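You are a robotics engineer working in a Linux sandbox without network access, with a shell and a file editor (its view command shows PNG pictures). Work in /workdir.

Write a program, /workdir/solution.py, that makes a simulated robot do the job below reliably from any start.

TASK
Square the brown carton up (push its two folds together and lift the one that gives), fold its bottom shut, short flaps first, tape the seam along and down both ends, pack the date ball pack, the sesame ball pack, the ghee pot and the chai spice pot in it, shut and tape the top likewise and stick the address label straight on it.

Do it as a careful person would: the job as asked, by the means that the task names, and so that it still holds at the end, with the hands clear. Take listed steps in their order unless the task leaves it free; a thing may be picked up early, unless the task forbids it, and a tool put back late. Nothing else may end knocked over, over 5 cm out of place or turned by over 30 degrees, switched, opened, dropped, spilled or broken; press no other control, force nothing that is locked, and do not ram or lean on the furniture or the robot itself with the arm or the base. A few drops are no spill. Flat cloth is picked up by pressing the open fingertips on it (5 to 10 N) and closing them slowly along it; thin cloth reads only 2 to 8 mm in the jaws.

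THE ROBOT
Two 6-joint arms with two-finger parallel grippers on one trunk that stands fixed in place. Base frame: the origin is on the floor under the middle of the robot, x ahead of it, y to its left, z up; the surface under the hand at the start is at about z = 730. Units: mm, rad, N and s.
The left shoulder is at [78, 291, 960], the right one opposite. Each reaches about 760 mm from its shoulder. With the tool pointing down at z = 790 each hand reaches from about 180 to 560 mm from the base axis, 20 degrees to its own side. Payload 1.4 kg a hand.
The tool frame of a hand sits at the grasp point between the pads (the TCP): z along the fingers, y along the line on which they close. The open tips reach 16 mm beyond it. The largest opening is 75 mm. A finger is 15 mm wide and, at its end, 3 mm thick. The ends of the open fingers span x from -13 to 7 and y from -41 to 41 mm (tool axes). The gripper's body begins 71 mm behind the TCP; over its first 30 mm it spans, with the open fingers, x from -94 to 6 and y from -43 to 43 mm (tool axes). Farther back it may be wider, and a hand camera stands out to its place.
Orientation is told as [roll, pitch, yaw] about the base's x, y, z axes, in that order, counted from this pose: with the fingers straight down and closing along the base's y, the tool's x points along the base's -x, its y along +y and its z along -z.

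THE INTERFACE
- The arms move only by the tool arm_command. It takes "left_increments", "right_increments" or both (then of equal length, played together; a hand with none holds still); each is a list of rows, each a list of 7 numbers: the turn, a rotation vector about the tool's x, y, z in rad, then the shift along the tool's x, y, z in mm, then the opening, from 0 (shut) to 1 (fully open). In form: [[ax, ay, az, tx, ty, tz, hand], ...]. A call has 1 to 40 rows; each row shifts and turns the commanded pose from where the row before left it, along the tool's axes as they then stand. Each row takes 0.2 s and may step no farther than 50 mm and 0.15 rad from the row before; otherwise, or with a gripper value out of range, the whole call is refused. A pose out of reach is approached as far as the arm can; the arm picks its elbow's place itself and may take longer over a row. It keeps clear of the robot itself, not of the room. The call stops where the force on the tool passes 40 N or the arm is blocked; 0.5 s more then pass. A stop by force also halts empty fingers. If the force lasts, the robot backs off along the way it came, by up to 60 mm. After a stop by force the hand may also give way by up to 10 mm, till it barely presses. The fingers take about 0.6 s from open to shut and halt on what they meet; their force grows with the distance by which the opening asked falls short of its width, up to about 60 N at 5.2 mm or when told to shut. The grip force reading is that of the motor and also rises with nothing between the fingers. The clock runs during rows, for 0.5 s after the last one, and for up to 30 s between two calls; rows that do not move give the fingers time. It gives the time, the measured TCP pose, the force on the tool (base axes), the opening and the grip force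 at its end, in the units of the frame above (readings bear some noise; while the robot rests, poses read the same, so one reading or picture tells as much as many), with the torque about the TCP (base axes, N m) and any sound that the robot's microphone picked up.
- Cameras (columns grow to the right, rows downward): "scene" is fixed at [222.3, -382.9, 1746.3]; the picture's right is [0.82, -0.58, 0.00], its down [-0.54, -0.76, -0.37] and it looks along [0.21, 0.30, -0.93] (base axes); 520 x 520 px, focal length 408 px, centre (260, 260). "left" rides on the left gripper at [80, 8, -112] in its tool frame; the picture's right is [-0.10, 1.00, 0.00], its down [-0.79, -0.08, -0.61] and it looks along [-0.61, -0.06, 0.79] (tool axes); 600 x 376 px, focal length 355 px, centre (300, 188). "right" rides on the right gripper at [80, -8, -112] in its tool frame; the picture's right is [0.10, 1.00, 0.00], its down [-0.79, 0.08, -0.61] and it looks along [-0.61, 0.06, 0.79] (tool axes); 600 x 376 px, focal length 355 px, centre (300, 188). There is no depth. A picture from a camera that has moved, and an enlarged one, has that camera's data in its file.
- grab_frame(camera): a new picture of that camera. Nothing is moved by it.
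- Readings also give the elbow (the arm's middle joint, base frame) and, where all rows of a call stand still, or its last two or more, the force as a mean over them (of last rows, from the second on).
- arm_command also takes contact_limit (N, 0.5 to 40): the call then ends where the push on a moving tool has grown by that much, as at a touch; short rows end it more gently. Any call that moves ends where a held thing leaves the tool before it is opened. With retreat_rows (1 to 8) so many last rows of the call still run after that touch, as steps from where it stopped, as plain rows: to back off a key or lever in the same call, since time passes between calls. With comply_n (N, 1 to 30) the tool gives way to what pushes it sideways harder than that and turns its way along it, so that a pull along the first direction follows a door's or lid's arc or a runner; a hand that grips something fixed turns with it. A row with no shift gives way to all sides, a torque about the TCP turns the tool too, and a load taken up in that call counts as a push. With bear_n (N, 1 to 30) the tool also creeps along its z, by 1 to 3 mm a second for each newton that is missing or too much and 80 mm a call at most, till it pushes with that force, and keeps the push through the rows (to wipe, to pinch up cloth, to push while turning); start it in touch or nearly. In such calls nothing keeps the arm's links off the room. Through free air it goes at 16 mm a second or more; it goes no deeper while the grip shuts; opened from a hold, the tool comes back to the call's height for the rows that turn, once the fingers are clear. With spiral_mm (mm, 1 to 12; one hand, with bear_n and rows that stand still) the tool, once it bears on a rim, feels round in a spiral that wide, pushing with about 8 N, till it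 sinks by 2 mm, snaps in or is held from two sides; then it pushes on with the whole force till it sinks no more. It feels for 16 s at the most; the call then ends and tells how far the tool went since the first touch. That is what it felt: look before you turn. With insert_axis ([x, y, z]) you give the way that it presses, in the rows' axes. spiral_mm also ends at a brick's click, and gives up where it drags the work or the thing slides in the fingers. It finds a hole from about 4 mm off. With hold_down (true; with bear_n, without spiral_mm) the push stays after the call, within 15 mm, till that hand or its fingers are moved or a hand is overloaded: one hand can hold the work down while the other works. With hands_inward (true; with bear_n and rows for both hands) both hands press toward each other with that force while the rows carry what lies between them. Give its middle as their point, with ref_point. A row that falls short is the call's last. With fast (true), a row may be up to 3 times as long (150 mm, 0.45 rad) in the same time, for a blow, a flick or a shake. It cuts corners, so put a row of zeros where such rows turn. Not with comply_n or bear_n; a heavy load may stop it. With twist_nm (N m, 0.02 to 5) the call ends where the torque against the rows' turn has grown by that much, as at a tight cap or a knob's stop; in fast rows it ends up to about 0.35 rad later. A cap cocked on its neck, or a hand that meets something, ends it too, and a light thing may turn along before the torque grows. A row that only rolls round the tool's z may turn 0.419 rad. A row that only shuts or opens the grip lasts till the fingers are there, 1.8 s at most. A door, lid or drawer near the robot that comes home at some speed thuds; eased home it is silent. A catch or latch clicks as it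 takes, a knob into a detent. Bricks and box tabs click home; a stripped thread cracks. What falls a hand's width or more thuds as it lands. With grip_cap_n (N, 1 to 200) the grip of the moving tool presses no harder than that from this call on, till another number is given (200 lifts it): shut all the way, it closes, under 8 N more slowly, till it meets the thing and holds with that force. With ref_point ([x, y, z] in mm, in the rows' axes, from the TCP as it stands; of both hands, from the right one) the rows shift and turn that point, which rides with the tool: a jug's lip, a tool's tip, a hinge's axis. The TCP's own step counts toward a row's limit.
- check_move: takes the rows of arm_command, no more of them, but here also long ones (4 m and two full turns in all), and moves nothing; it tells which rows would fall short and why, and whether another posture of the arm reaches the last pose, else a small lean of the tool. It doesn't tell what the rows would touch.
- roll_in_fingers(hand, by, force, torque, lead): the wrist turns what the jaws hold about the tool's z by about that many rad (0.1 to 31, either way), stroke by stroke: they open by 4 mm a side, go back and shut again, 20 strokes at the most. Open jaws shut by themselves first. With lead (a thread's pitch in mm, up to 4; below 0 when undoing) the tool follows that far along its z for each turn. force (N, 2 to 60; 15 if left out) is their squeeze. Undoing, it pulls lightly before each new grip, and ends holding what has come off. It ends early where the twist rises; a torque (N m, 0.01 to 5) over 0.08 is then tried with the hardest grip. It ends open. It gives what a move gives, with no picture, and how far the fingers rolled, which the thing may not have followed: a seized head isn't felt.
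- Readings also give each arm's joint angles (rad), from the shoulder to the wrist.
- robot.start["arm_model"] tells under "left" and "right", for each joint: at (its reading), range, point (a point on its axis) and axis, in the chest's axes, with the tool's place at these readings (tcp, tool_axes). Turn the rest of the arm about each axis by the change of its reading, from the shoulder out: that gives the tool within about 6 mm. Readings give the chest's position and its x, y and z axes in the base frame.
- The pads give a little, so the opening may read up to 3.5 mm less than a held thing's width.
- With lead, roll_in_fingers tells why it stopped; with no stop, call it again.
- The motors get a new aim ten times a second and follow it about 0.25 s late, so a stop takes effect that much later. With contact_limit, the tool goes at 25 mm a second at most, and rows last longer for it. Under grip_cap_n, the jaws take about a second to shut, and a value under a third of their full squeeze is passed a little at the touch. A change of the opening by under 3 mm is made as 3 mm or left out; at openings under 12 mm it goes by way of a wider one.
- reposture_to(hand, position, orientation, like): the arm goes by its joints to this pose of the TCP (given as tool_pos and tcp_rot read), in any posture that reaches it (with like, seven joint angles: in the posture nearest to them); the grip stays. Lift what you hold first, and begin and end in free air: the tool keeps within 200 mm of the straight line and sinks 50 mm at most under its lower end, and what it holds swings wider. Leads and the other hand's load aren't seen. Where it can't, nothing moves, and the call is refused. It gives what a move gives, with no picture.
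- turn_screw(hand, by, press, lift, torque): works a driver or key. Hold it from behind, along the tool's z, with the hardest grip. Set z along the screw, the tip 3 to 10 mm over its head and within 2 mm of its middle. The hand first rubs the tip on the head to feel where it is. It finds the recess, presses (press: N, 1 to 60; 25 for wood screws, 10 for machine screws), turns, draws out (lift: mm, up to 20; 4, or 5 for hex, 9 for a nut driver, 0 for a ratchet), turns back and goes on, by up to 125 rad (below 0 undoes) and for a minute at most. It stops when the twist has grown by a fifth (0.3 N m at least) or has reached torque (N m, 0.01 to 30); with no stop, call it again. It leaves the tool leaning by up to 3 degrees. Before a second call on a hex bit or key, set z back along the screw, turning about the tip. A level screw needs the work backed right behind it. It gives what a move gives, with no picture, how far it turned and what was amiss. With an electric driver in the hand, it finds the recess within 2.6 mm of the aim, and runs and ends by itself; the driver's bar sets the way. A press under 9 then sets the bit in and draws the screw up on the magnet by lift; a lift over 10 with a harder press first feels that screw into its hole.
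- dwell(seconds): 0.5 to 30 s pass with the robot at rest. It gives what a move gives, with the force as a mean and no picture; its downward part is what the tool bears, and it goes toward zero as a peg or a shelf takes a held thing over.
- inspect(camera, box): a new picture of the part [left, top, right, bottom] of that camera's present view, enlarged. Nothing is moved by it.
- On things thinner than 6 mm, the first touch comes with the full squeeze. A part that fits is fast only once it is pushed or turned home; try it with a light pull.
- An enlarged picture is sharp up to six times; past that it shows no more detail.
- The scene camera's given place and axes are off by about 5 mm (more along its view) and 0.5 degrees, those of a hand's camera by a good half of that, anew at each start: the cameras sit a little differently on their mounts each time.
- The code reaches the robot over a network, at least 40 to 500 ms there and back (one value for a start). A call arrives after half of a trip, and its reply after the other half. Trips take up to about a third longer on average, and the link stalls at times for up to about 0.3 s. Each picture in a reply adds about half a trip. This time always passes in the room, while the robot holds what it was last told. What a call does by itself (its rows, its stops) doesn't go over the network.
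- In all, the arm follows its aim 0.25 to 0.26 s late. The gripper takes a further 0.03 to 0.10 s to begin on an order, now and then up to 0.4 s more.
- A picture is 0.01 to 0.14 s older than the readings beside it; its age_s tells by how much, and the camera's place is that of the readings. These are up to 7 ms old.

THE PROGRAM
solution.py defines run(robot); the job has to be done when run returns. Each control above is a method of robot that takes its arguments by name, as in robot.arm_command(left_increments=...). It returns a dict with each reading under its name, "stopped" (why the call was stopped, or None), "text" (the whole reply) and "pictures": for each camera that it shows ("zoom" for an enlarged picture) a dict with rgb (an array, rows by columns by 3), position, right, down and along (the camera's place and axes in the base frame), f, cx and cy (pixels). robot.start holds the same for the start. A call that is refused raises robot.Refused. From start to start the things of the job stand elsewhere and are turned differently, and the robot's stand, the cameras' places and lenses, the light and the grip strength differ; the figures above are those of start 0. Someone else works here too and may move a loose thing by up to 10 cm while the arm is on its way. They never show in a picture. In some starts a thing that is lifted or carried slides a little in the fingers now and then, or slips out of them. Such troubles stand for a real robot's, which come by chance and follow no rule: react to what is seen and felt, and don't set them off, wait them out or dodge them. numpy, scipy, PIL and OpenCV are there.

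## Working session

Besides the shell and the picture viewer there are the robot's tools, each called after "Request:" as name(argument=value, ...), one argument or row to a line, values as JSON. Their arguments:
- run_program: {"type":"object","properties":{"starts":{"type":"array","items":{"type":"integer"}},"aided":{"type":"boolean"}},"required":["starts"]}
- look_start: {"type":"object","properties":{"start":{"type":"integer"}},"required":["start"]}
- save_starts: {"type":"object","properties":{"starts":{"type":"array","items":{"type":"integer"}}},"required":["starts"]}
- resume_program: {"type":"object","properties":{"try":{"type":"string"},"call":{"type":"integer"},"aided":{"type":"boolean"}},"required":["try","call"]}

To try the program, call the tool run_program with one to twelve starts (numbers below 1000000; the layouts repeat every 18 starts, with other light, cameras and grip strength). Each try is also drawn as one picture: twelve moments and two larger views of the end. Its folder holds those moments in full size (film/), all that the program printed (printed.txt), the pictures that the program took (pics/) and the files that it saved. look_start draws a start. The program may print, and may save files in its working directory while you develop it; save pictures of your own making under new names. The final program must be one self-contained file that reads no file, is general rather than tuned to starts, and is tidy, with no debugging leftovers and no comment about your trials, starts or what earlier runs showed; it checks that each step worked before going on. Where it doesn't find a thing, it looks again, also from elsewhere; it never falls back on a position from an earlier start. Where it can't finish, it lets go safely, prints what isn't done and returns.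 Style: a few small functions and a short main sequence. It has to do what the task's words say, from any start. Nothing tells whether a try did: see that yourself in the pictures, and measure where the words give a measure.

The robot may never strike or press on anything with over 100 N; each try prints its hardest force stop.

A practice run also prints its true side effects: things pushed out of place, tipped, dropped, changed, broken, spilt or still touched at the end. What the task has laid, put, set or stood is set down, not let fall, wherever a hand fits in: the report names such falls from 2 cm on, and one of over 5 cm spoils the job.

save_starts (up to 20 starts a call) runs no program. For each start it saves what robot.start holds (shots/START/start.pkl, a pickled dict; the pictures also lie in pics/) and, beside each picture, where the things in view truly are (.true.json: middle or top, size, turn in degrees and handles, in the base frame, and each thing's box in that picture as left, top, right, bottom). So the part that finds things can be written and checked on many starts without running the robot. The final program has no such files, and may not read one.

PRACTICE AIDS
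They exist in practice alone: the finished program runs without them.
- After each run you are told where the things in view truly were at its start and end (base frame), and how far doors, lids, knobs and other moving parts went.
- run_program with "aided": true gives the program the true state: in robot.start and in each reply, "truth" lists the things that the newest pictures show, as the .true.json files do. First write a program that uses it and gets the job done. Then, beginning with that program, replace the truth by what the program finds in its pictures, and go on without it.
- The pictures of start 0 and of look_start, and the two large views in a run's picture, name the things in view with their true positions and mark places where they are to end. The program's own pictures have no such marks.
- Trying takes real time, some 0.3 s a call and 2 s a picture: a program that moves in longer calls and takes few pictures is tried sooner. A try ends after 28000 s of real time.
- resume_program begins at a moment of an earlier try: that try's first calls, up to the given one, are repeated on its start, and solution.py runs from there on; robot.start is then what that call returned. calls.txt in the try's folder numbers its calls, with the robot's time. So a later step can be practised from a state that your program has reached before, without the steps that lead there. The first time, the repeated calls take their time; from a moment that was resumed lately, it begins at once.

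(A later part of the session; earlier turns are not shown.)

```bash
cd /workdir; ls; wc lib1.py exp.py
```

```text
D.npy
cal1.py
cal2.py
cal3.py
cal4.py
cal5.py
dry.py
exp.py
kin.py
lay.py
lib0.py
lib1.py
mont.py
obs8.pkl
pics
rect.py
runs
shots
solution.py
start0
t.py
t2.py
v
  244  2771 16208 lib1.py
   14   258  1393 exp.py
  258  3029 17601 total
```

```bash
cd /workdir; cat lib1.py
```

```text
import numpy as np, pickle, time, cv2
from PIL import Image
from scipy.spatial.transform import Rotation as Rot
np.set_printoptions(precision=1, suppress=True, linewidth=160)
EX, EY, EZ = np.eye(3); ez = EZ
R0 = np.diag([-1., 1., -1.])
SIDE = {'left': 1., 'right': -1.}; L, R_ = 'left', 'right'
QLO = np.array([-2.583, -1.535, 0.035, -1.535, 0.035, -2.059]); QHI = np.array([3.019, 2.059, 3.054, 1.535, 3.106, 2.059])
KP = np.array([80, 80, 80, 10, 10, 10.]); FRICTION = np.array([.4, .6, .6, .08, .05, .04])
FLEX = np.radians([0.08, .08, .06, .6, 1., 1.])
def rv(v): return cv2.Rodrigues(np.array(v, float))[0]
def logR(R): return Rot.from_matrix(R).as_rotvec()
def Rx(a): return rv([np.radians(a), 0, 0])
def Ry(a): return rv([0, np.radians(a), 0])
def Rz(a): return rv([0, 0, np.radians(a)])
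def rpy2R(r): return Rot.from_euler('xyz', r).as_matrix() @ R0
def R2rpy(R): return Rot.from_matrix(R @ R0).as_euler('xyz')
def deg(r, p, y): return rpy2R(np.radians([r, p, y]))
def unit(v): return np.asarray(v, float) / np.linalg.norm(v)
def save(p, n): Image.fromarray(p['rgb']).save(n + '.png'); pickle.dump({k: v for k, v in p.items() if k != 'rgb'}, open(n + '.pkl', 'wb'))
def pose(r, h): return np.array(r[h + '_tool_pos'], float), rpy2R(r[h + '_tcp_rot'])
def joints(r, h): return np.delete(np.array(r[h + '_joint angles'], float), 2)
FORE = np.hypot(245, 60); FANG = np.arctan2(60, 245)
def ik(h, p, R):
    s = SIDE[h]
    W = np.asarray(p, float) - 166.3 * R[:, 2] - 44 * R[:, 0] - [60, 300 * s, 960]
    psi = np.arctan2(W[1], W[0]); er = np.array([np.cos(psi), np.sin(psi), 0]); et = np.array([-er[1], er[0], 0])
    z = R[:, 2]; th = np.arctan2(-z[2], z @ er); lat = np.arcsin(np.clip(z @ et, -1, 1))
    r, hh = W @ er - 20 - 74 * np.cos(th), W[2] + 74 * np.sin(th)
    D = np.hypot(r, hh); c = (264 ** 2 + D * D - FORE ** 2) / (2 * 264 * D)
    q1 = np.arctan2(r, hh) - np.arccos(np.clip(c, -1, .9995))
    fa = np.arctan2(-(hh - 264 * np.cos(q1)), r - 264 * np.sin(q1)) + FANG
    x0 = -np.sin(th) * er - np.cos(th) * np.array([0, 0, 1.])
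    roll = np.arctan2(np.cross(x0, R[:, 0]) @ z, x0 @ R[:, 0])
    return np.array([-s * psi, q1, fa - q1 + np.pi / 2, th - fa, np.pi / 2 + s * lat, -s * roll])
def margin(h, p, R):
    return float(ik_many(h, np.array(p, float), R)[1])
def project(pc, P):
    d = np.asarray(P, float) - pc['position']; w = d @ pc['along']
    return np.stack([pc['cx'] + pc['f'] * (d @ pc['right']) / w, pc['cy'] + pc['f'] * (d @ pc['down']) / w], -1)
TR = {}
def tr(b, tag=''):
    o = []
    for t in b.truth or []:
        n = t['name']; TR[n] = t
        if n == 'brown carton': o.insert(0, f"C{[int(x) for x in t['centre']]} y{t['yaw']:.0f} t{t['tilt']}")
        elif 'now' in t: w = n.split()[2:]; o.append(w[0][0] + w[1][0].upper() + f"{t['now']:.0f}")
    print('  T', tag, ' '.join(sorted(o)))
def fk(h, q, jac=False):
    s = SIDE[h]; R = Rz(np.degrees(-s * q[0])); P = [np.array([60, 300 * s, 960.])]; A = [np.array([0, 0, -s])]
    p = P[0] + R @ [20, 0, 0]; P.append(p); A.append(R[:, 1]); R = R @ rv([0, q[1], 0])
    p = p + R @ [0, 0, 264]; P.append(p); A.append(R[:, 1]); R = R @ rv([0, q[2] - np.pi / 2, 0])
    p = p + R @ [245, 0, 60]; P.append(p); A.append(R[:, 1]); R = R @ rv([0, q[3], 0])
    p = p + R @ [74, 0, 0]; P.append(p); A.append(s * R[:, 2]); R = R @ rv([0, 0, s * (q[4] - np.pi / 2)])
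    P.append(p); A.append(-s * R[:, 0]); R = R @ rv([-s * q[5], 0, 0])
    p = p + R @ [166.3, 0, -44]; R = R @ np.array([[0, 0, 1], [0, 1, 0], [-1, 0, 0.]])
    if jac: return p, R, np.array(P), np.array(A)
    return p, R
def jacobian(h, q, at=None):
    p, R, P, A = fk(h, q, True)
    return np.vstack([np.cross(A, (p if at is None else at) - P).T, A.T])

def gtorque(h, q):
    p, R, P, A = fk(h, q, True); tq = np.zeros(6)
    for k, m, c in ((1, 1.2, (P[1] + P[2]) / 2), (2, 1., (P[2] + P[3]) / 2), (3, .45, (P[3] + P[4]) / 2), (4, .4, P[4]), (5, .7, P[4] + 80 * R[:, 2])):
        tq[:k + 1] += np.sum(np.cross(c - P[:k + 1], [0, 0, -9.81e-3 * m]) * A[:k + 1], 1)
    return tq
def ftorque(h, q, F, at):
    p, R, P, A = fk(h, q, True)
    return np.sum(np.cross(p + R @ at - P, F) * A, 1) / 1000
class Arm:
    def __init__(s, bot, h, off):
        s.b, s.h, s.off = bot, h, np.radians(off)
        s.cmd = pose(bot.r, h); s.g = 1. if bot.r[h + '_opening'] > 72 else 0.
        s.pt = np.array([-3, 0, 16.]); s.mass = 0; s.com = np.zeros(3); s.bias = np.zeros(6); s.F = np.zeros(3)
        s.des = s.now()
    def q(s): return joints(s.b.r, s.h)
    def load(s, q): return ftorque(s.h, q, -9.81 * s.mass * EZ, s.com)
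    def delta(s, q, F): return s.off + FLEX * (gtorque(s.h, q) + s.load(q) - ftorque(s.h, q, F, s.pt))
    def force(s):
        q = s.q(); qc = ik(s.h, *s.cmd)
        tau = KP * (qc - q) + s.load(q)
        J = np.array([ftorque(s.h, q, e, s.pt) for e in np.eye(3)]).T
        return np.linalg.lstsq(J / FRICTION[:, None], tau / FRICTION, rcond=None)[0]
    def tcp(s): q = s.q(); return fk(s.h, q + s.delta(q, s.F))
    def now(s): p, R = s.tcp(); return p + R @ s.pt, R
    def use(s, pt):
        p, R = s.des; s.des = p + R @ (np.array(pt, float) - s.pt), R; s.pt = np.array(pt, float)
    def motor(s, p, R, F):
        q = ik(s.h, p - R @ s.pt, R)
        if q is None: raise ValueError(f'unreachable {s.h} {p}')
        return q - s.delta(q, F), q
    def aim(s, p, R, F):
        m, q = s.motor(p, R, F)
        c = m + (ftorque(s.h, q, F, s.pt) - s.load(q)) / KP + s.bias
        if min((c - QLO).min(), (QHI - c).min()) < 0.003: s.b.limit = (s.h, p, np.round(c, 2).tolist())
        return fk(s.h, np.clip(c, QLO + .003, QHI - .003))
class Bot:
    def __init__(s, robot, off=None):
        s.robot = robot; s.r = robot.start; s.n = 0; s.limit = None; s.sc = robot.start.get('pictures', {}).get('scene')
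        s.L, s.R = (Arm(s, h, off[h] if off else np.zeros(6)) for h in SIDE)
    def play(s, plans, step=25, astep=0.1, **kw):
        """plans: {arm: [dict(p=, R=, F=, g=), ...]}"""
        rows = {a: [] for a in plans}
        for i in range(len(next(iter(plans.values())))):
            n = 1; T = {}
            for a in plans:
                w = plans[a][i]; p = np.array(w.get('p', a.des[0]), float); R = w.get('R', a.des[1]); F = np.array(w.get('F', a.F), float) * np.ones(3)
                a.g = w.get('g', a.g); T[a] = p, R, F
                c = a.aim(p, R, F)
                n = int(max(n, np.ceil(np.linalg.norm(c[0] - a.cmd[0]) / step), np.ceil(np.linalg.norm(p - a.des[0]) / step), np.ceil(np.linalg.norm(logR(a.cmd[1].T @ c[1])) / astep)))
            for a in plans:
                (p0, R0_), F0, (p, R, F) = a.des, a.F, T[a]; w = logR(R0_.T @ R)
                c0 = a.aim(p0, R0_, F0); dp, dw = a.cmd[0] - c0[0], logR(a.cmd[1] @ c0[1].T)
                for k in np.arange(1, n + 1) / n:
                    c = a.aim(p0 + k * (p - p0), R0_ @ rv(k * w), F0 + k * (F - F0)); c = c[0] + (1 - k) * dp, rv((1 - k) * dw) @ c[1]
                    d, t = a.cmd[1].T @ (c[0] - a.cmd[0]), logR(a.cmd[1].T @ c[1])
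                    rows[a].append([float(x) for x in (*t, *d, a.g)]); a.cmd = c
                a.des, a.F = (p, R), F
        N = len(next(iter(rows.values())))
        if s.limit: print('LIMIT', *s.limit); s.limit = None
        for i in range(0, N, 40):
            s.r = s.robot.arm_command(**{a.h + '_increments': rows[a][i:i + 40] for a in plans}, **kw); s.n += 1
            for l in s.r['text'].split('\n'):
                if ':' not in l or not l.startswith(('clock', 'left_', 'right_', 'chest', 'left joints', 'right joints', 'stops so far')): print('  !!', s.n, l[:200])
            if s.r['stopped'] or 'out of reach' in s.r['text']:
                for a in plans: a.cmd = pose(s.r, a.h); a.F = np.zeros(3); a.bias *= 0; a.des = a.now()
                break
        s.keep(False)
    def go(s, a, p=None, R=None, g=None, F=None, **kw):
        s.play({a: [{k: v for k, v in dict(p=p, R=R, g=g, F=F).items() if v is not None}]}, **kw)
    def settle(s, *arms, n=2):
        for i in range(n):
            for a in arms: a.bias += 0.7 * (a.motor(*a.des, a.F)[0] - a.q())
            s.play({a: [{}] for a in arms})
        for a in arms: a.bias *= 0.5
    def jump(s, a, p, R):
        p = np.array(p, float); a.F = np.zeros(3); a.bias *= 0; c = a.aim(p, R, a.F)
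        s.r = s.robot.reposture_to(hand=a.h, position=c[0].tolist(), orientation=R2rpy(c[1]).tolist()); s.n += 1
        a.cmd, a.des = c, (p, R)
    def show(s, a, tag=''):
        p, R = a.now(); print(s.n, tag, a.h[0], p, 'e', p - a.des[0], np.degrees(logR(R @ a.des[1].T)), 'F', a.force(), 'o', s.r[a.h + '_opening'])
    def zoom(s, P, size, name=None, cam='scene', pc=None):
        pc = pc or s.sc
        u, v = project(pc, P); k = size / 2 * pc['f'] / ((np.array(P) - pc['position']) @ pc['along'])
        H, Wd = pc['rgb'].shape[:2]
        r = s.robot.inspect(camera=cam, box=[int(max(0, u - k)), int(max(0, v - k)), int(min(Wd, u + k)), int(min(H, v + k))]); s.n += 1
        s.truth = r.get('truth')
        if name: save(r['pictures']['zoom'], name)
        return r['pictures']['zoom']
    def snap(s, cam, name=None):
        r = s.robot.grab_frame(camera=cam); s.n += 1; s.truth = r.get('truth')
        if cam == 'scene': s.sc = r['pictures'][cam]
        if name: save(r['pictures'][cam], name)
        return r['pictures'][cam]
    def keep(s, say=True):
        pickle.dump([{k: v for k, v in a.__dict__.items() if k != 'b'} for a in (s.L, s.R)] + [s.n, {k: (v if k != 'rgb' else np.zeros((520, 520, 0))) for k, v in s.sc.items()}], open(f'st{s.n}.pkl', 'wb'))
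        if say: print('KEPT', s.n)
    def restore(s, f):
        x = pickle.load(open(f, 'rb')); s.L.__dict__.update(x[0]); s.R.__dict__.update(x[1]); s.n = x[2]; s.sc = x[3]
OFF8 = {'left': [-.33, -.37, .15, 4.15, -1.55, 1.29], 'right': [-.44, -.55, -.1, 4.1, -1.55, -.65]}
def gunframe(yaw, al):
    t = Rz(yaw)[:, 0]; a = np.radians(al)
    return np.c_[np.cos(a) * ez - np.sin(a) * t, np.sin(a) * ez + np.cos(a) * t, np.cross(ez, t)]
GRIP = np.array([-50, -16.5, 0.]); ROLLER = np.array([141.5, -50.5, 0]); GT = Ry(-45) @ R0
def ptruth(b): print([(x['name'], x['centre'], x.get('foot_top_z'), x.get('handles')) for x in b.truth if 'gun' in x['name'] or 'tape' in x['name']])
def look(b, P=(400, -170, 780), name=None, tag='', size=560):
    b.zoom(np.array(P, float), size, name); tr(b, tag)
def arc(t): return np.cos(np.radians(t)), np.sin(np.radians(t))
def flap(H, n, a, rho=55, up=EZ, t=7):
    c, s = arc(a); return H + rho * (c * up - s * n) + t * (s * up + c * n)
def ik_many(h, p, R):
    """Joint angles and margin to the limits for arrays of poses."""
    s = SIDE[h]; x, z = R[..., 0], R[..., 2]
    W = p - 166.3 * z - 44 * x - [60, 300 * s, 960]
    psi = np.arctan2(W[..., 1], W[..., 0]); er = np.stack([np.cos(psi), np.sin(psi), 0 * psi], -1); et = np.cross(EZ, er)
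    dot = lambda a, b: (a * b).sum(-1)
    th = np.arctan2(-z[..., 2], dot(z, er)); lat = np.arcsin(np.clip(dot(z, et), -1, 1))
    r, hh = dot(W, er) - 20 - 74 * np.cos(th), W[..., 2] + 74 * np.sin(th)
    D = np.hypot(r, hh); c = (264 ** 2 + D * D - FORE ** 2) / (2 * 264 * D)
    q1 = np.arctan2(r, hh) - np.arccos(np.clip(c, -1, 1))
    fa = np.arctan2(-(hh - 264 * np.cos(q1)), r - 264 * np.sin(q1)) + FANG
    x0 = -np.sin(th)[..., None] * er - np.cos(th)[..., None] * EZ
    roll = np.arctan2(dot(np.cross(x0, x), z), dot(x0, x))
    q = np.stack([-s * psi, q1, fa - q1 + np.pi / 2, th - fa, np.pi / 2 + s * lat, -s * roll], -1)
    m = np.minimum(q - QLO, QHI - q).min(-1)
    return q, np.minimum.reduce([m, (264 + FORE - D) / 100, 1.35 - abs(lat), (dot(W, er) - 130) / 200])
def hand_points(w=0):
    P = [(x, s * (w / 2 + t), z) for z, t, back in ((16, 3, -9), (4, 5.5, -21), (-8, 8, -32), (-28, 13, -50), (-45, 18, -70), (-57, 21, -93)) for x in np.linspace(4, back, 2 - back // 30) for s in (1, -1)]
    P += [(x, y, z) for x in np.linspace(6, -94, 5) for y in (-43, -15, 15, 43) for z in (-71, -98) if abs(y) > 20 or x in (6, -94)]
    P += [(-44 + 36 * np.cos(a), 36 * np.sin(a), z) for a in np.arange(7) * .9 for z in (-120, -150, -185)]
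    P += [(88 + x, y, -120 + z) for x in (-14, 14) for y in (-22, 22) for z in (-14, 14)] + [(x, 0, -125) for x in (10, 35, 60)]
    return np.array(P, float)
def box(c, size, R=np.eye(3)): return np.array(c, float), np.array(size, float) / 2, R
def clearance(P, boxes):
    d = np.full(P.shape[:-1], 1e3)
    for c, half, R in boxes:
        e = abs((P - c) @ R) - half
        d = np.minimum(d, np.linalg.norm(np.maximum(e, 0), axis=-1) + np.minimum(e.max(-1), 0))
    return d
TILTS = np.array([Rz(az) @ Ry(-t) @ Rz(yaw - az) @ R0 for t in range(0, 71, 7) for az in np.linspace(0, 360, int(t * .55) + 1, endpoint=False) for yaw in range(-180, 180, 15)])
def wrist_points(h, p, R):
    W = p - 166.3 * R[..., 2] - 44 * R[..., 0]; er = (W - [60, 300 * SIDE[h], 0]) * [1, 1, 0]; er /= np.linalg.norm(er, axis=-1, keepdims=True)
    d = (R[..., 2] * er).sum(-1, keepdims=True) * er + R[..., 2] * EZ; d /= np.linalg.norm(d, axis=-1, keepdims=True)
    return np.stack([W, W - 74 * d], -2)
PLATE = box([0, 0, 800], [320, 920, 200])
def choose(a, stages, Rs=TILTS, w=0, cost=None, pt=None):
    """stages: [(point, obstacles)]. The orientation that is best for all of them."""
    pt = a.pt if pt is None else np.array(pt, float)
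    H = hand_points(w) - pt; need = np.clip(.15 * np.linalg.norm(H, axis=1) - 4, -4, 14)
    m = np.min([ik_many(a.h, np.asarray(p) - Rs @ pt, Rs)[1] for p, _ in stages], 0)
    keep = m > min(.05, m.max() - .1); Rs, m = Rs[keep], m[keep]; HR = np.einsum('nij,kj->nki', Rs, H)
    far = need > 0
    c = np.min([(clearance(HR[:, far] + p, B) / need[far].clip(3)).min(1) for p, B in stages], 0)
    for p, B in stages: c = np.minimum(c, (clearance(wrist_points(a.h, np.asarray(p) - Rs @ pt, Rs), B + [PLATE]).min(1) - 40) / 15)
    score = np.minimum(m / .3, 1.3) + np.minimum(c, 1.3) + 3 * np.minimum(np.minimum(m / .3, c), 1) - (cost(Rs) if cost else 0)
    i = score.argmax(); z = Rs[i][:, 2]
    print('   choose', a.h[0], f'm {m[i]:.2f} c {c[i]:.1f} tilt {np.degrees(np.arccos(-z[2])):.0f} az {np.degrees(np.arctan2(z[1], z[0])):.0f} yaw {np.degrees(R2rpy(Rs[i])[2]):.0f}')
    return Rs[i]
def frame(x, z): x = unit(x); z = unit(z); return np.c_[x, np.cross(z, x), z]
def flapbox(H, n, a, length, up=EZ):
    c, s = arc(a); d = c * up - s * n
    return box(H + 37 * d + 2 * (s * up + c * n), (length, 4, 74), frame(np.cross(n, up), d))
def carton(c, e1, short=(0, 0), long=(0, 0), up=EZ, h=175):
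    """c: middle of the long hinges' level."""
    e2 = np.cross(up, e1); F = frame(e1, up); m = c - h / 2 * up
    return ([box(m + 112 * s * e1 - 4 * up, (4, 156, h), F) for s in (1, -1)] + [box(m + 77 * s * e2, (226, 4, h), F) for s in (1, -1)]
            + [flapbox(c + 110 * s * e1 - 4 * up, s * e1, a, 146, up) for s, a in zip((1, -1), short)] + [flapbox(c + 75 * s * e2, s * e2, a, 216, up) for s, a in zip((1, -1), long)])
TABLE = box([500, 0, 630], [900, 2000, 200])
def handbox(a):
    p, R = a.tcp(); return [box(p + R @ [-44, 0, -130], (110, 96, 130), R), box(p + R @ [-20, 0, -25], (55, 90, 82), R), box(p + R @ [50, 0, -122], (105, 44, 30), R)]
def near(R, k=1.): return lambda Rs: k * np.arccos(np.clip((np.einsum('nij,ij->n', Rs, R) - 1) / 2, -1, 1))
def normal(n, a, up=EZ): c, s = arc(a); return s * up + c * n
def press_on(b, a, P, R, f, g=1):
    b.go(a, P + 25 * EZ, R, g); b.settle(a, n=1); b.go(a, P + 2 * EZ, step=5); b.go(a, P, F=-f * EZ, step=14)
def lift_off(b, a, d=40): b.go(a, F=0, step=14); b.go(a, a.des[0] + d * EZ)
def glide(b, T, n=8, g=None, **kw):
    """T: {arm: (p, R)}; straight in joint space."""
    W = {}
    for a, (p, R) in T.items():
        q0, q1 = ik(a.h, a.des[0] - a.des[1] @ a.pt, a.des[1]), ik(a.h, np.array(p) - R @ a.pt, R)
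        W[a] = [dict(p=x + M @ a.pt, R=M, F=0, g=a.g if g is None else g) for x, M in (fk(a.h, q0 + k * (q1 - q0)) for k in np.arange(1, n + 1) / n)]
    b.play(W, **{'step': 40, 'astep': .13, **kw})
def hbox(p, R, w=0): return [box(p + R @ [-44, 0, -130], (110, 96, 130), R), box(p + R @ [-20, 0, -25], (55, 40 + w, 82), R), box(p + R @ [50, 0, -122], (105, 44, 30), R)]
```

View /workdir/start0/pics/000_scene.png

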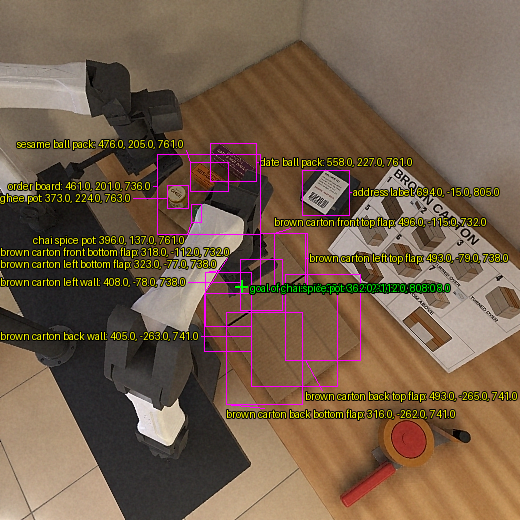

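```bash
cd /workdir; ls runs | tail -30; ls runs/035_start8 runs/035_start8/*/ | head -60; cat lay.py dry.py mont.py rect.py; cat shots/8/pics/000_scene.true.json | head -c 5000
```

```text
009_start0
010_start7
011_start7
012_start8
013_start3
013_start8
014_start8
015_start8
016_start8
017_start8
018_start8
019_start8
020_start8
021_start8
022_start8
023_start8
024_start8
025_start8
026_start8
027_start8
028_start8
029_start8
030_start8
031_start8
032_start8
033_start8
034_start8
035_start8
036_start8
037_start8
runs/035_start8:
calls.txt
f120.pkl
f120.png
f135.pkl
f135.png
f150.pkl
f150.png
f165.pkl
f165.png
f70.pkl
f70.png
film
film.png
g1.pkl
g1.png
g2.pkl
g2.png
pics
printed.txt
solution.py
st101.pkl
st103.pkl
st104.pkl
st105.pkl
st81.pkl
st82.pkl
st83.pkl
st85.pkl
st87.pkl
st88.pkl
st89.pkl
st90.pkl
st91.pkl
st92.pkl
st93.pkl
st95.pkl
st97.pkl
st99.pkl

runs/035_start8/film/:
00_86s.png
01_93s.png
02_103s.png
03_109s.png
04_117s.png
05_126s.png
06_141s.png
07_149s.png
08_158s.png
09_166s.png
10_189s.png
11_191s.png

runs/035_start8/pics/:
109_zoom.json
109_zoom.png
114_zoom.json
114_zoom.png
116_zoom.json
import json,glob,numpy as np,cv2
def things(n):
    T={}
    for f in sorted(glob.glob(f'/workdir/shots/{n}/pics/*.true.json')):
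        for t in json.load(open(f))['things']: T.setdefault(t['name'],t)
    return T
if __name__=='__main__':
    tiles=[]
    for n in range(18):
        T=things(n); im=np.full((240,380,3),255,np.uint8); s=0.3
        P=lambda p:(int(160-p[1]*s),int(275-p[0]*s))
        for x in range(200,900,100): cv2.line(im,P((x,600)),P((x,-800)),(230,230,230),1)
        for y in range(-700,600,100): cv2.line(im,P((100,y)),P((900,y)),(230,230,230) if y else (150,150,150),1)
        def box(c,sz,yaw,col):
            a=np.radians(yaw);u=np.array([np.cos(a),np.sin(a)]);v=np.array([-u[1],u[0]])
            cv2.polylines(im,[np.array([P(np.array(c[:2])+i*u*sz[0]/2+j*v*sz[1]/2) for i,j in((1,1),(1,-1),(-1,-1),(-1,1))])],True,col,1)
        for k,t in T.items():
            if k=='brown carton':
                a=np.radians(t['yaw']);u=np.array([np.cos(a),np.sin(a)]);box(np.array(t['centre'][:2])+75*u,(370,249),t['yaw'],(0,100,180))
            elif 'carton' in k: continue
            elif 'size' in t and 'centre' in t: box(t['centre'],t['size'],t['yaw'],(0,0,255) if 'gun' in k else (0,150,0) if 'pot' in k or 'pack' in k else (0,0,0))
        cv2.putText(im,str(n),(5,20),0,.6,(0,0,0)); cv2.rectangle(im,(0,0),(379,239),(0,0,0)); tiles.append(im)
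    cv2.imwrite('v/a.png',np.vstack([np.hstack(tiles[i:i+4]+[np.zeros_like(tiles[0])]*(4-len(tiles[i:i+4]))) for i in range(0,18,4)]))
"""Dry run of solution.py against an ideal robot: prints planner output, limits; no physics."""
import sys, pickle, numpy as np, os
os.makedirs('/tmp/dry', exist_ok=True); src = open('/workdir/solution.py').read(); os.chdir('/tmp/dry')
G = {}; exec(src, G)
class Fake:
    def __init__(s): s.start = pickle.load(open('/workdir/shots/8/start.pkl', 'rb')); s.bot = None
    def reply(s):
        r = dict(s.start); r['text'] = 'clock: 0'; r['stopped'] = None; r['truth'] = None
        for a in (s.bot.L, s.bot.R):
            q = a.motor(*a.des, a.F)[0]; p, R = G['fk'](a.h, q)
            r[a.h + '_joint angles'] = np.insert(q, 2, 0); r[a.h + '_tool_pos'] = p; r[a.h + '_tcp_rot'] = G['R2rpy'](R)
        r['pictures'] = {k: s.start['pictures']['scene'] for k in ('zoom', 'scene', 'left', 'right')}
        return r
    def __getattr__(s, n): return lambda **k: s.reply()
f = Fake(); init = G['Bot'].__init__
def i2(s, *a, **k): init(s, *a, **k); f.bot = s
G['Bot'].__init__ = i2; G['Bot'].show = lambda *a, **k: None; G['tr'] = lambda *a: None; G['ptruth'] = lambda *a: None; G['save'] = lambda *a: None
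G['run'](f)
import sys
from PIL import Image, ImageDraw
import os
def mont(fs, out='v/a.png', cols=3, w=520):
    ims=[Image.open(f).convert('RGB') for f in fs]
    ims=[i.resize((w,int(i.height*w/i.width)),Image.LANCZOS) for i in ims]
    rows=[ims[i:i+cols] for i in range(0,len(ims),cols)]
    W=Image.new('RGB',(w*min(cols,len(ims)),sum(max(i.height for i in r) for r in rows)))
    y=0;k=0
    for r in rows:
        for j,i in enumerate(r):
            W.paste(i,(j*w,y)); ImageDraw.Draw(W).text((j*w+3,y+2),os.path.basename(fs[k])[:-4],fill=(255,255,0)); k+=1
        y+=max(i.height for i in r)
    W.save(out)
if __name__=='__main__':
    mont(sys.argv[3:],cols=int(sys.argv[1]),w=int(sys.argv[2]))
import numpy as np, pickle, cv2, json, os
from PIL import Image
def load(n):
    if os.path.exists(n+'.pkl'): p=pickle.load(open(n+'.pkl','rb'))
    else: p=json.load(open(n+'.json'))
    p={k:(np.array(v) if isinstance(v,list) else v) for k,v in p.items()}
    p['rgb']=np.array(Image.open(n+'.png').convert('RGB')); return p
def project(pc, P):
    d = np.asarray(P, float) - pc['position']; w = d @ pc['along']
    return np.stack([pc['cx'] + pc['f'] * (d @ pc['right']) / w, pc['cy'] + pc['f'] * (d @ pc['down']) / w], -1)
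def rect(p,z,x0,x1,y0,y1,s=3,grid=20):
    xs=np.arange(x0,x1,1/s); ys=np.arange(y1,y0,-1/s)
    X,Y=np.meshgrid(xs,ys); uv=project(p,np.stack([X,Y,np.full_like(X,z)],-1)).astype(np.float32)-0.5
    im=cv2.remap(p['rgb'],uv[...,0],uv[...,1],cv2.INTER_CUBIC)
    if grid:
        o=im.copy()
        for x in range(int(np.ceil(x0/grid))*grid,int(x1),grid):
            u=int((x-x0)*s); cv2.line(o,(u,0),(u,len(ys)),(0,255,255),1); cv2.putText(im,str(x),(u+1,10),0,0.35,(0,0,255))
        for y in range(int(np.ceil(y0/grid))*grid,int(y1),grid):
            v=int((y1-y)*s); cv2.line(o,(0,v),(len(xs),v),(0,255,255),1); cv2.putText(im,str(y),(1,v-1),0,0.35,(0,0,255))
        im=cv2.addWeighted(im,0.7,o,0.3,0)
    return im
def rectp(p,O,U,V,u0,u1,v0,v1,s=2,grid=20):
    us=np.arange(u0,u1,1/s); vs=np.arange(v1,v0,-1/s)
    X,Y=np.meshgrid(us,vs); uv=project(p,O+X[...,None]*U+Y[...,None]*V).astype(np.float32)-0.5
    im=cv2.remap(p['rgb'],uv[...,0],uv[...,1],cv2.INTER_CUBIC)
    im=(255*(im/255.)**0.6).astype(np.uint8)
    o=im.copy()
    for x in range(int(np.ceil(u0/grid))*grid,int(u1),grid):
        u=int((x-u0)*s); cv2.line(o,(u,0),(u,len(vs)),(0,255,255),1); cv2.putText(im,str(x),(u+1,10),0,0.33,(0,0,255))
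    for y in range(int(np.ceil(v0/grid))*grid,int(v1),grid):
        v=int((v1-y)*s); cv2.line(o,(0,v),(len(us),v),(0,255,255),1); cv2.putText(im,str(y),(1,v-1),0,0.33,(0,0,255))
    return cv2.addWeighted(im,0.75,o,0.25,0)
{"time_s": 0.0, "things": [{"name": "brown carton", "centre": [397.0, -88.0, 732.0], "size": [220.0, 101.0, 4.0], "yaw": -104.0, "tilt": 0, "foot_top_z": [730.0, 733.0]}, {"name": "date ball pack", "centre": [422.0, 142.0, 761.0], "size": [135.0, 42.0, 38.0], "yaw": -153.0, "tilt": 0, "foot_top_z": [742.0, 780.0], "box": [161, 206, 208, 272]}, {"name": "brown carton inside", "top": [354.0, -77.0, 808.0], "size": [208.0, 138.0], "yaw": -104.0}, {"name": "sesame ball pack", "centre": [383.0, 217.0, 761.0], "size": [135.0, 42.0, 38.0], "yaw": -153.0, "tilt": 0, "foot_top_z": [742.0, 780.0], "box": [125, 224, 173, 291]}, {"name": "ghee pot", "centre": [380.0, 322.0, 763.0], "size": [50.0, 50.0, 42.0], "yaw": -153.0, "tilt": 0, "foot_top_z": [742.0, 784.0], "box": [84, 250, 113, 274]}, {"name": "chai spice pot", "centre": [300.0, 281.0, 761.0], "size": [50.0, 50.0, 38.0], "yaw": -153.0, "tilt": 0, "foot_top_z": [742.0, 780.0], "box": [102, 283, 131, 310]}, {"name": "address label", "centre": [612.0, 22.0, 805.0], "size": [76.0, 114.0, 0.0], "yaw": -66.0, "tilt": 0, "foot_top_z": [804.0, 806.0], "box": [211, 121, 265, 177]}, {"name": "order board", "centre": [376.0, 231.0, 736.0], "size": [170.0, 270.0, 12.0], "yaw": -153.0, "tilt": 0, "foot_top_z": [730.0, 742.0], "box": [73, 206, 217, 327]}, {"name": "brown carton front bottom flap", "centre": [311.0, -66.0, 732.0], "handles": [[291.0, -24.0, 732.0]], "moves": "turns", "axis": [0.25, 0.97, 0.0], "pivot": [348.0, -75.0, 732.0], "now": 0.0, "shut_open": [90.0, 0.0], "box": [230, 276, 329, 317]}, {"name": "brown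 carton left bottom flap", "centre": [323.0, -33.0, 738.0], "handles": [[288.0, -49.0, 739.0]], "moves": "turns", "axis": [-0.25, -0.97, 0.03], "pivot": [360.0, -42.0, 738.0], "now": 0.0, "shut_open": [90.0, 0.0], "box": [231, 260, 304, 308]}, {"name": "brown carton left wall", "centre": [405.0, -54.0, 738.0], "moves": "turns", "axis": [-0.97, 0.25, 0.0], "pivot": [387.0, -126.0, 739.0], "now": 2.0, "shut_open": [90.0, 0.0], "box": [237, 221, 313, 274]}, {"name": "brown carton back bottom flap", "centre": [273.0, -211.0, 741.0], "handles": [[236.0, -238.0, 741.0]], "moves": "turns", "axis": [-0.25, -0.97, 0.0], "pivot": [310.0, -220.0, 741.0], "now": 0.0, "shut_open": [90.0, 0.0], "box": [300, 276, 406, 332]}, {"name": "brown carton back wall", "centre": [360.0, -233.0, 741.0], "moves": "turns", "axis": [-0.97, 0.25, 0.0], "pivot": [332.0, -340.0, 739.0], "now": 178.0, "shut_open": [90.0, 0.0], "box": [304, 235, 410, 298]}, {"name": "brown carton left top flap", "centre": [488.0, -75.0, 738.0], "handles": [[517.0, -82.0, 738.0]], "moves": "turns", "axis": [0.25, 0.97, -0.03], "pivot": [451.0, -65.0, 738.0], "now": 0.0, "shut_open": [90.0, 0.0], "box": [248, 191, 293, 230]}, {"name": "brown carton front top flap", "centre": [483.0, -110.0, 732.0], "handles": [[512.0, -117.0, 732.0]], "moves": "turns", "axis": [-0.25, -0.97, 0.0], "pivot": [446.0, -100.0, 732.0], "now": 0.0, "shut_open": [90.0, 0.0]}, {"name": "brown carton back top flap", "centre": [446.0, -255.0, 741.0], "handles": [[474.0, -262.0, 741.0]], "moves": "turns", "axis": [0.25, 0.97, 0.0], "pivot": [409.0, -246.0, 741.0], "now": 0.0, "shut_open": [90.0, 0.0], "box": [354, 215, 384, 246]}]}
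```

```bash
cd /workdir; python3 lay.py; cp v/a.png v/lay.png; python3 mont.py 3 500 runs/035_start8/f70.png runs/035_start8/f120.png runs/035_start8/g1.png; cat runs/034_start8/solution.py | tail -n +200 | grep -n "def run" ; awk '/^def run/,0' runs/022_start8/solution.py; awk '/^def run/,0' runs/021_start8/solution.py
```

```text
38:def run(robot):
def run(robot):
    b = Bot(robot, OFF8); b.restore('/workdir/runs/021_start8/st17.pkl'); l, r = b.L, b.R
    G = Rz(-13); u = G @ [0, -1, 0]; A = np.array([399, -83, 730.]) - 110 * u; B = A + 220 * u + 4 * ez
    def at(t, fr, ft):
        c, s = arc(t); rad = c * u + s * ez; tan = -s * u + c * ez; F = -fr * rad + ft * tan
        return {r: [dict(p=B + 150 * rad + ez, F=F)]}
    b.play(at(86, 12, 2)); b.go(l, A - 15 * u + 15 * ez, F=0, step=6); b.go(l, A - 60 * u + 90 * ez); b.go(l, [300, 250, 950]); b.show(r)
    for t in (95, 105, 115, 125, 130):
        b.play(at(t, 10, 1.5), step=5); b.show(r)
    look(b, name='a', tag=t); b.keep()
    for t, fr, ft in ((120, 6, .8), (110, 5, .5), (100, 4, 0), (90, 3, 0)):
        b.play(at(t, fr, ft), step=5); b.show(r)
    look(b, tag=t)
    b.go(r, r.des[0] + 25 * ez + 15 * u, F=0, step=3); b.go(r, r.des[0] + 50 * ez + 15 * u); look(b, name='b', tag='free')
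    robot.dwell(seconds=10); b.n += 1; look(b, tag='10 s'); b.keep()
def run(robot):
    b = Bot(robot, OFF8); l, r = b.L, b.R
    G = Rz(-14); u = G @ [0, -1, 0]; A = np.array([397, -88, 730.]) - 110 * u; C = A + 370 * u; B = A + 220 * u + 4 * ez
    RL = G @ Rx(-20) @ Ry(-10) @ R0; RR = lambda t: G @ Rx(t) @ R0
    l.use([-3, -3, 16]); r.use([-3, -20, 16])
    b.play({l: [dict(p=A - 12 * u + 90 * ez, R=RL, g=0)], r: [dict(p=C + 12 * u + 90 * ez, R=RR(20), g=40 / 75)]})
    b.play({l: [dict(p=A - 12 * u + 12 * ez)], r: [dict(p=C + 12 * u + 20 * ez)]}); b.settle(l, r)
    b.play({l: [dict(p=A - 8 * u + 4.5 * ez)], r: [dict(p=C + 8 * u + 10.5 * ez)]}, step=4); b.settle(l, r); b.show(l); b.show(r)
    b.play({l: [dict(p=A + 4.5 * ez, F=3 * u)], r: [dict(p=C + 10.5 * ez, F=-3 * u)]}, step=3); b.show(l); b.show(r)
    def at(t, fr, ft, tilt=20, left=True):
        c, s = arc(t); rad = c * u + s * ez; tan = -s * u + c * ez; F = -fr * rad + ft * tan
        o = {r: [dict(p=B + 150 * rad + ez, F=F, R=RR(tilt))]}
        if left: o[l] = [dict(F=-2 * ez - (F @ u) * u)]
        return o
    for t, fr, ft, tl in ((2, 18, 0, 20), (10, 18, 1, 20), (20, 14, 1.5, 20), (35, 9, 2, 20), (55, 7, 2.5, 10), (75, 10, 3, 0)):
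        b.play(at(t, fr, ft, tl), step=5); b.show(l); b.show(r)
        if t in (10, 35, 75): look(b, name=f'a{t}', tag=t)
    b.keep()
```

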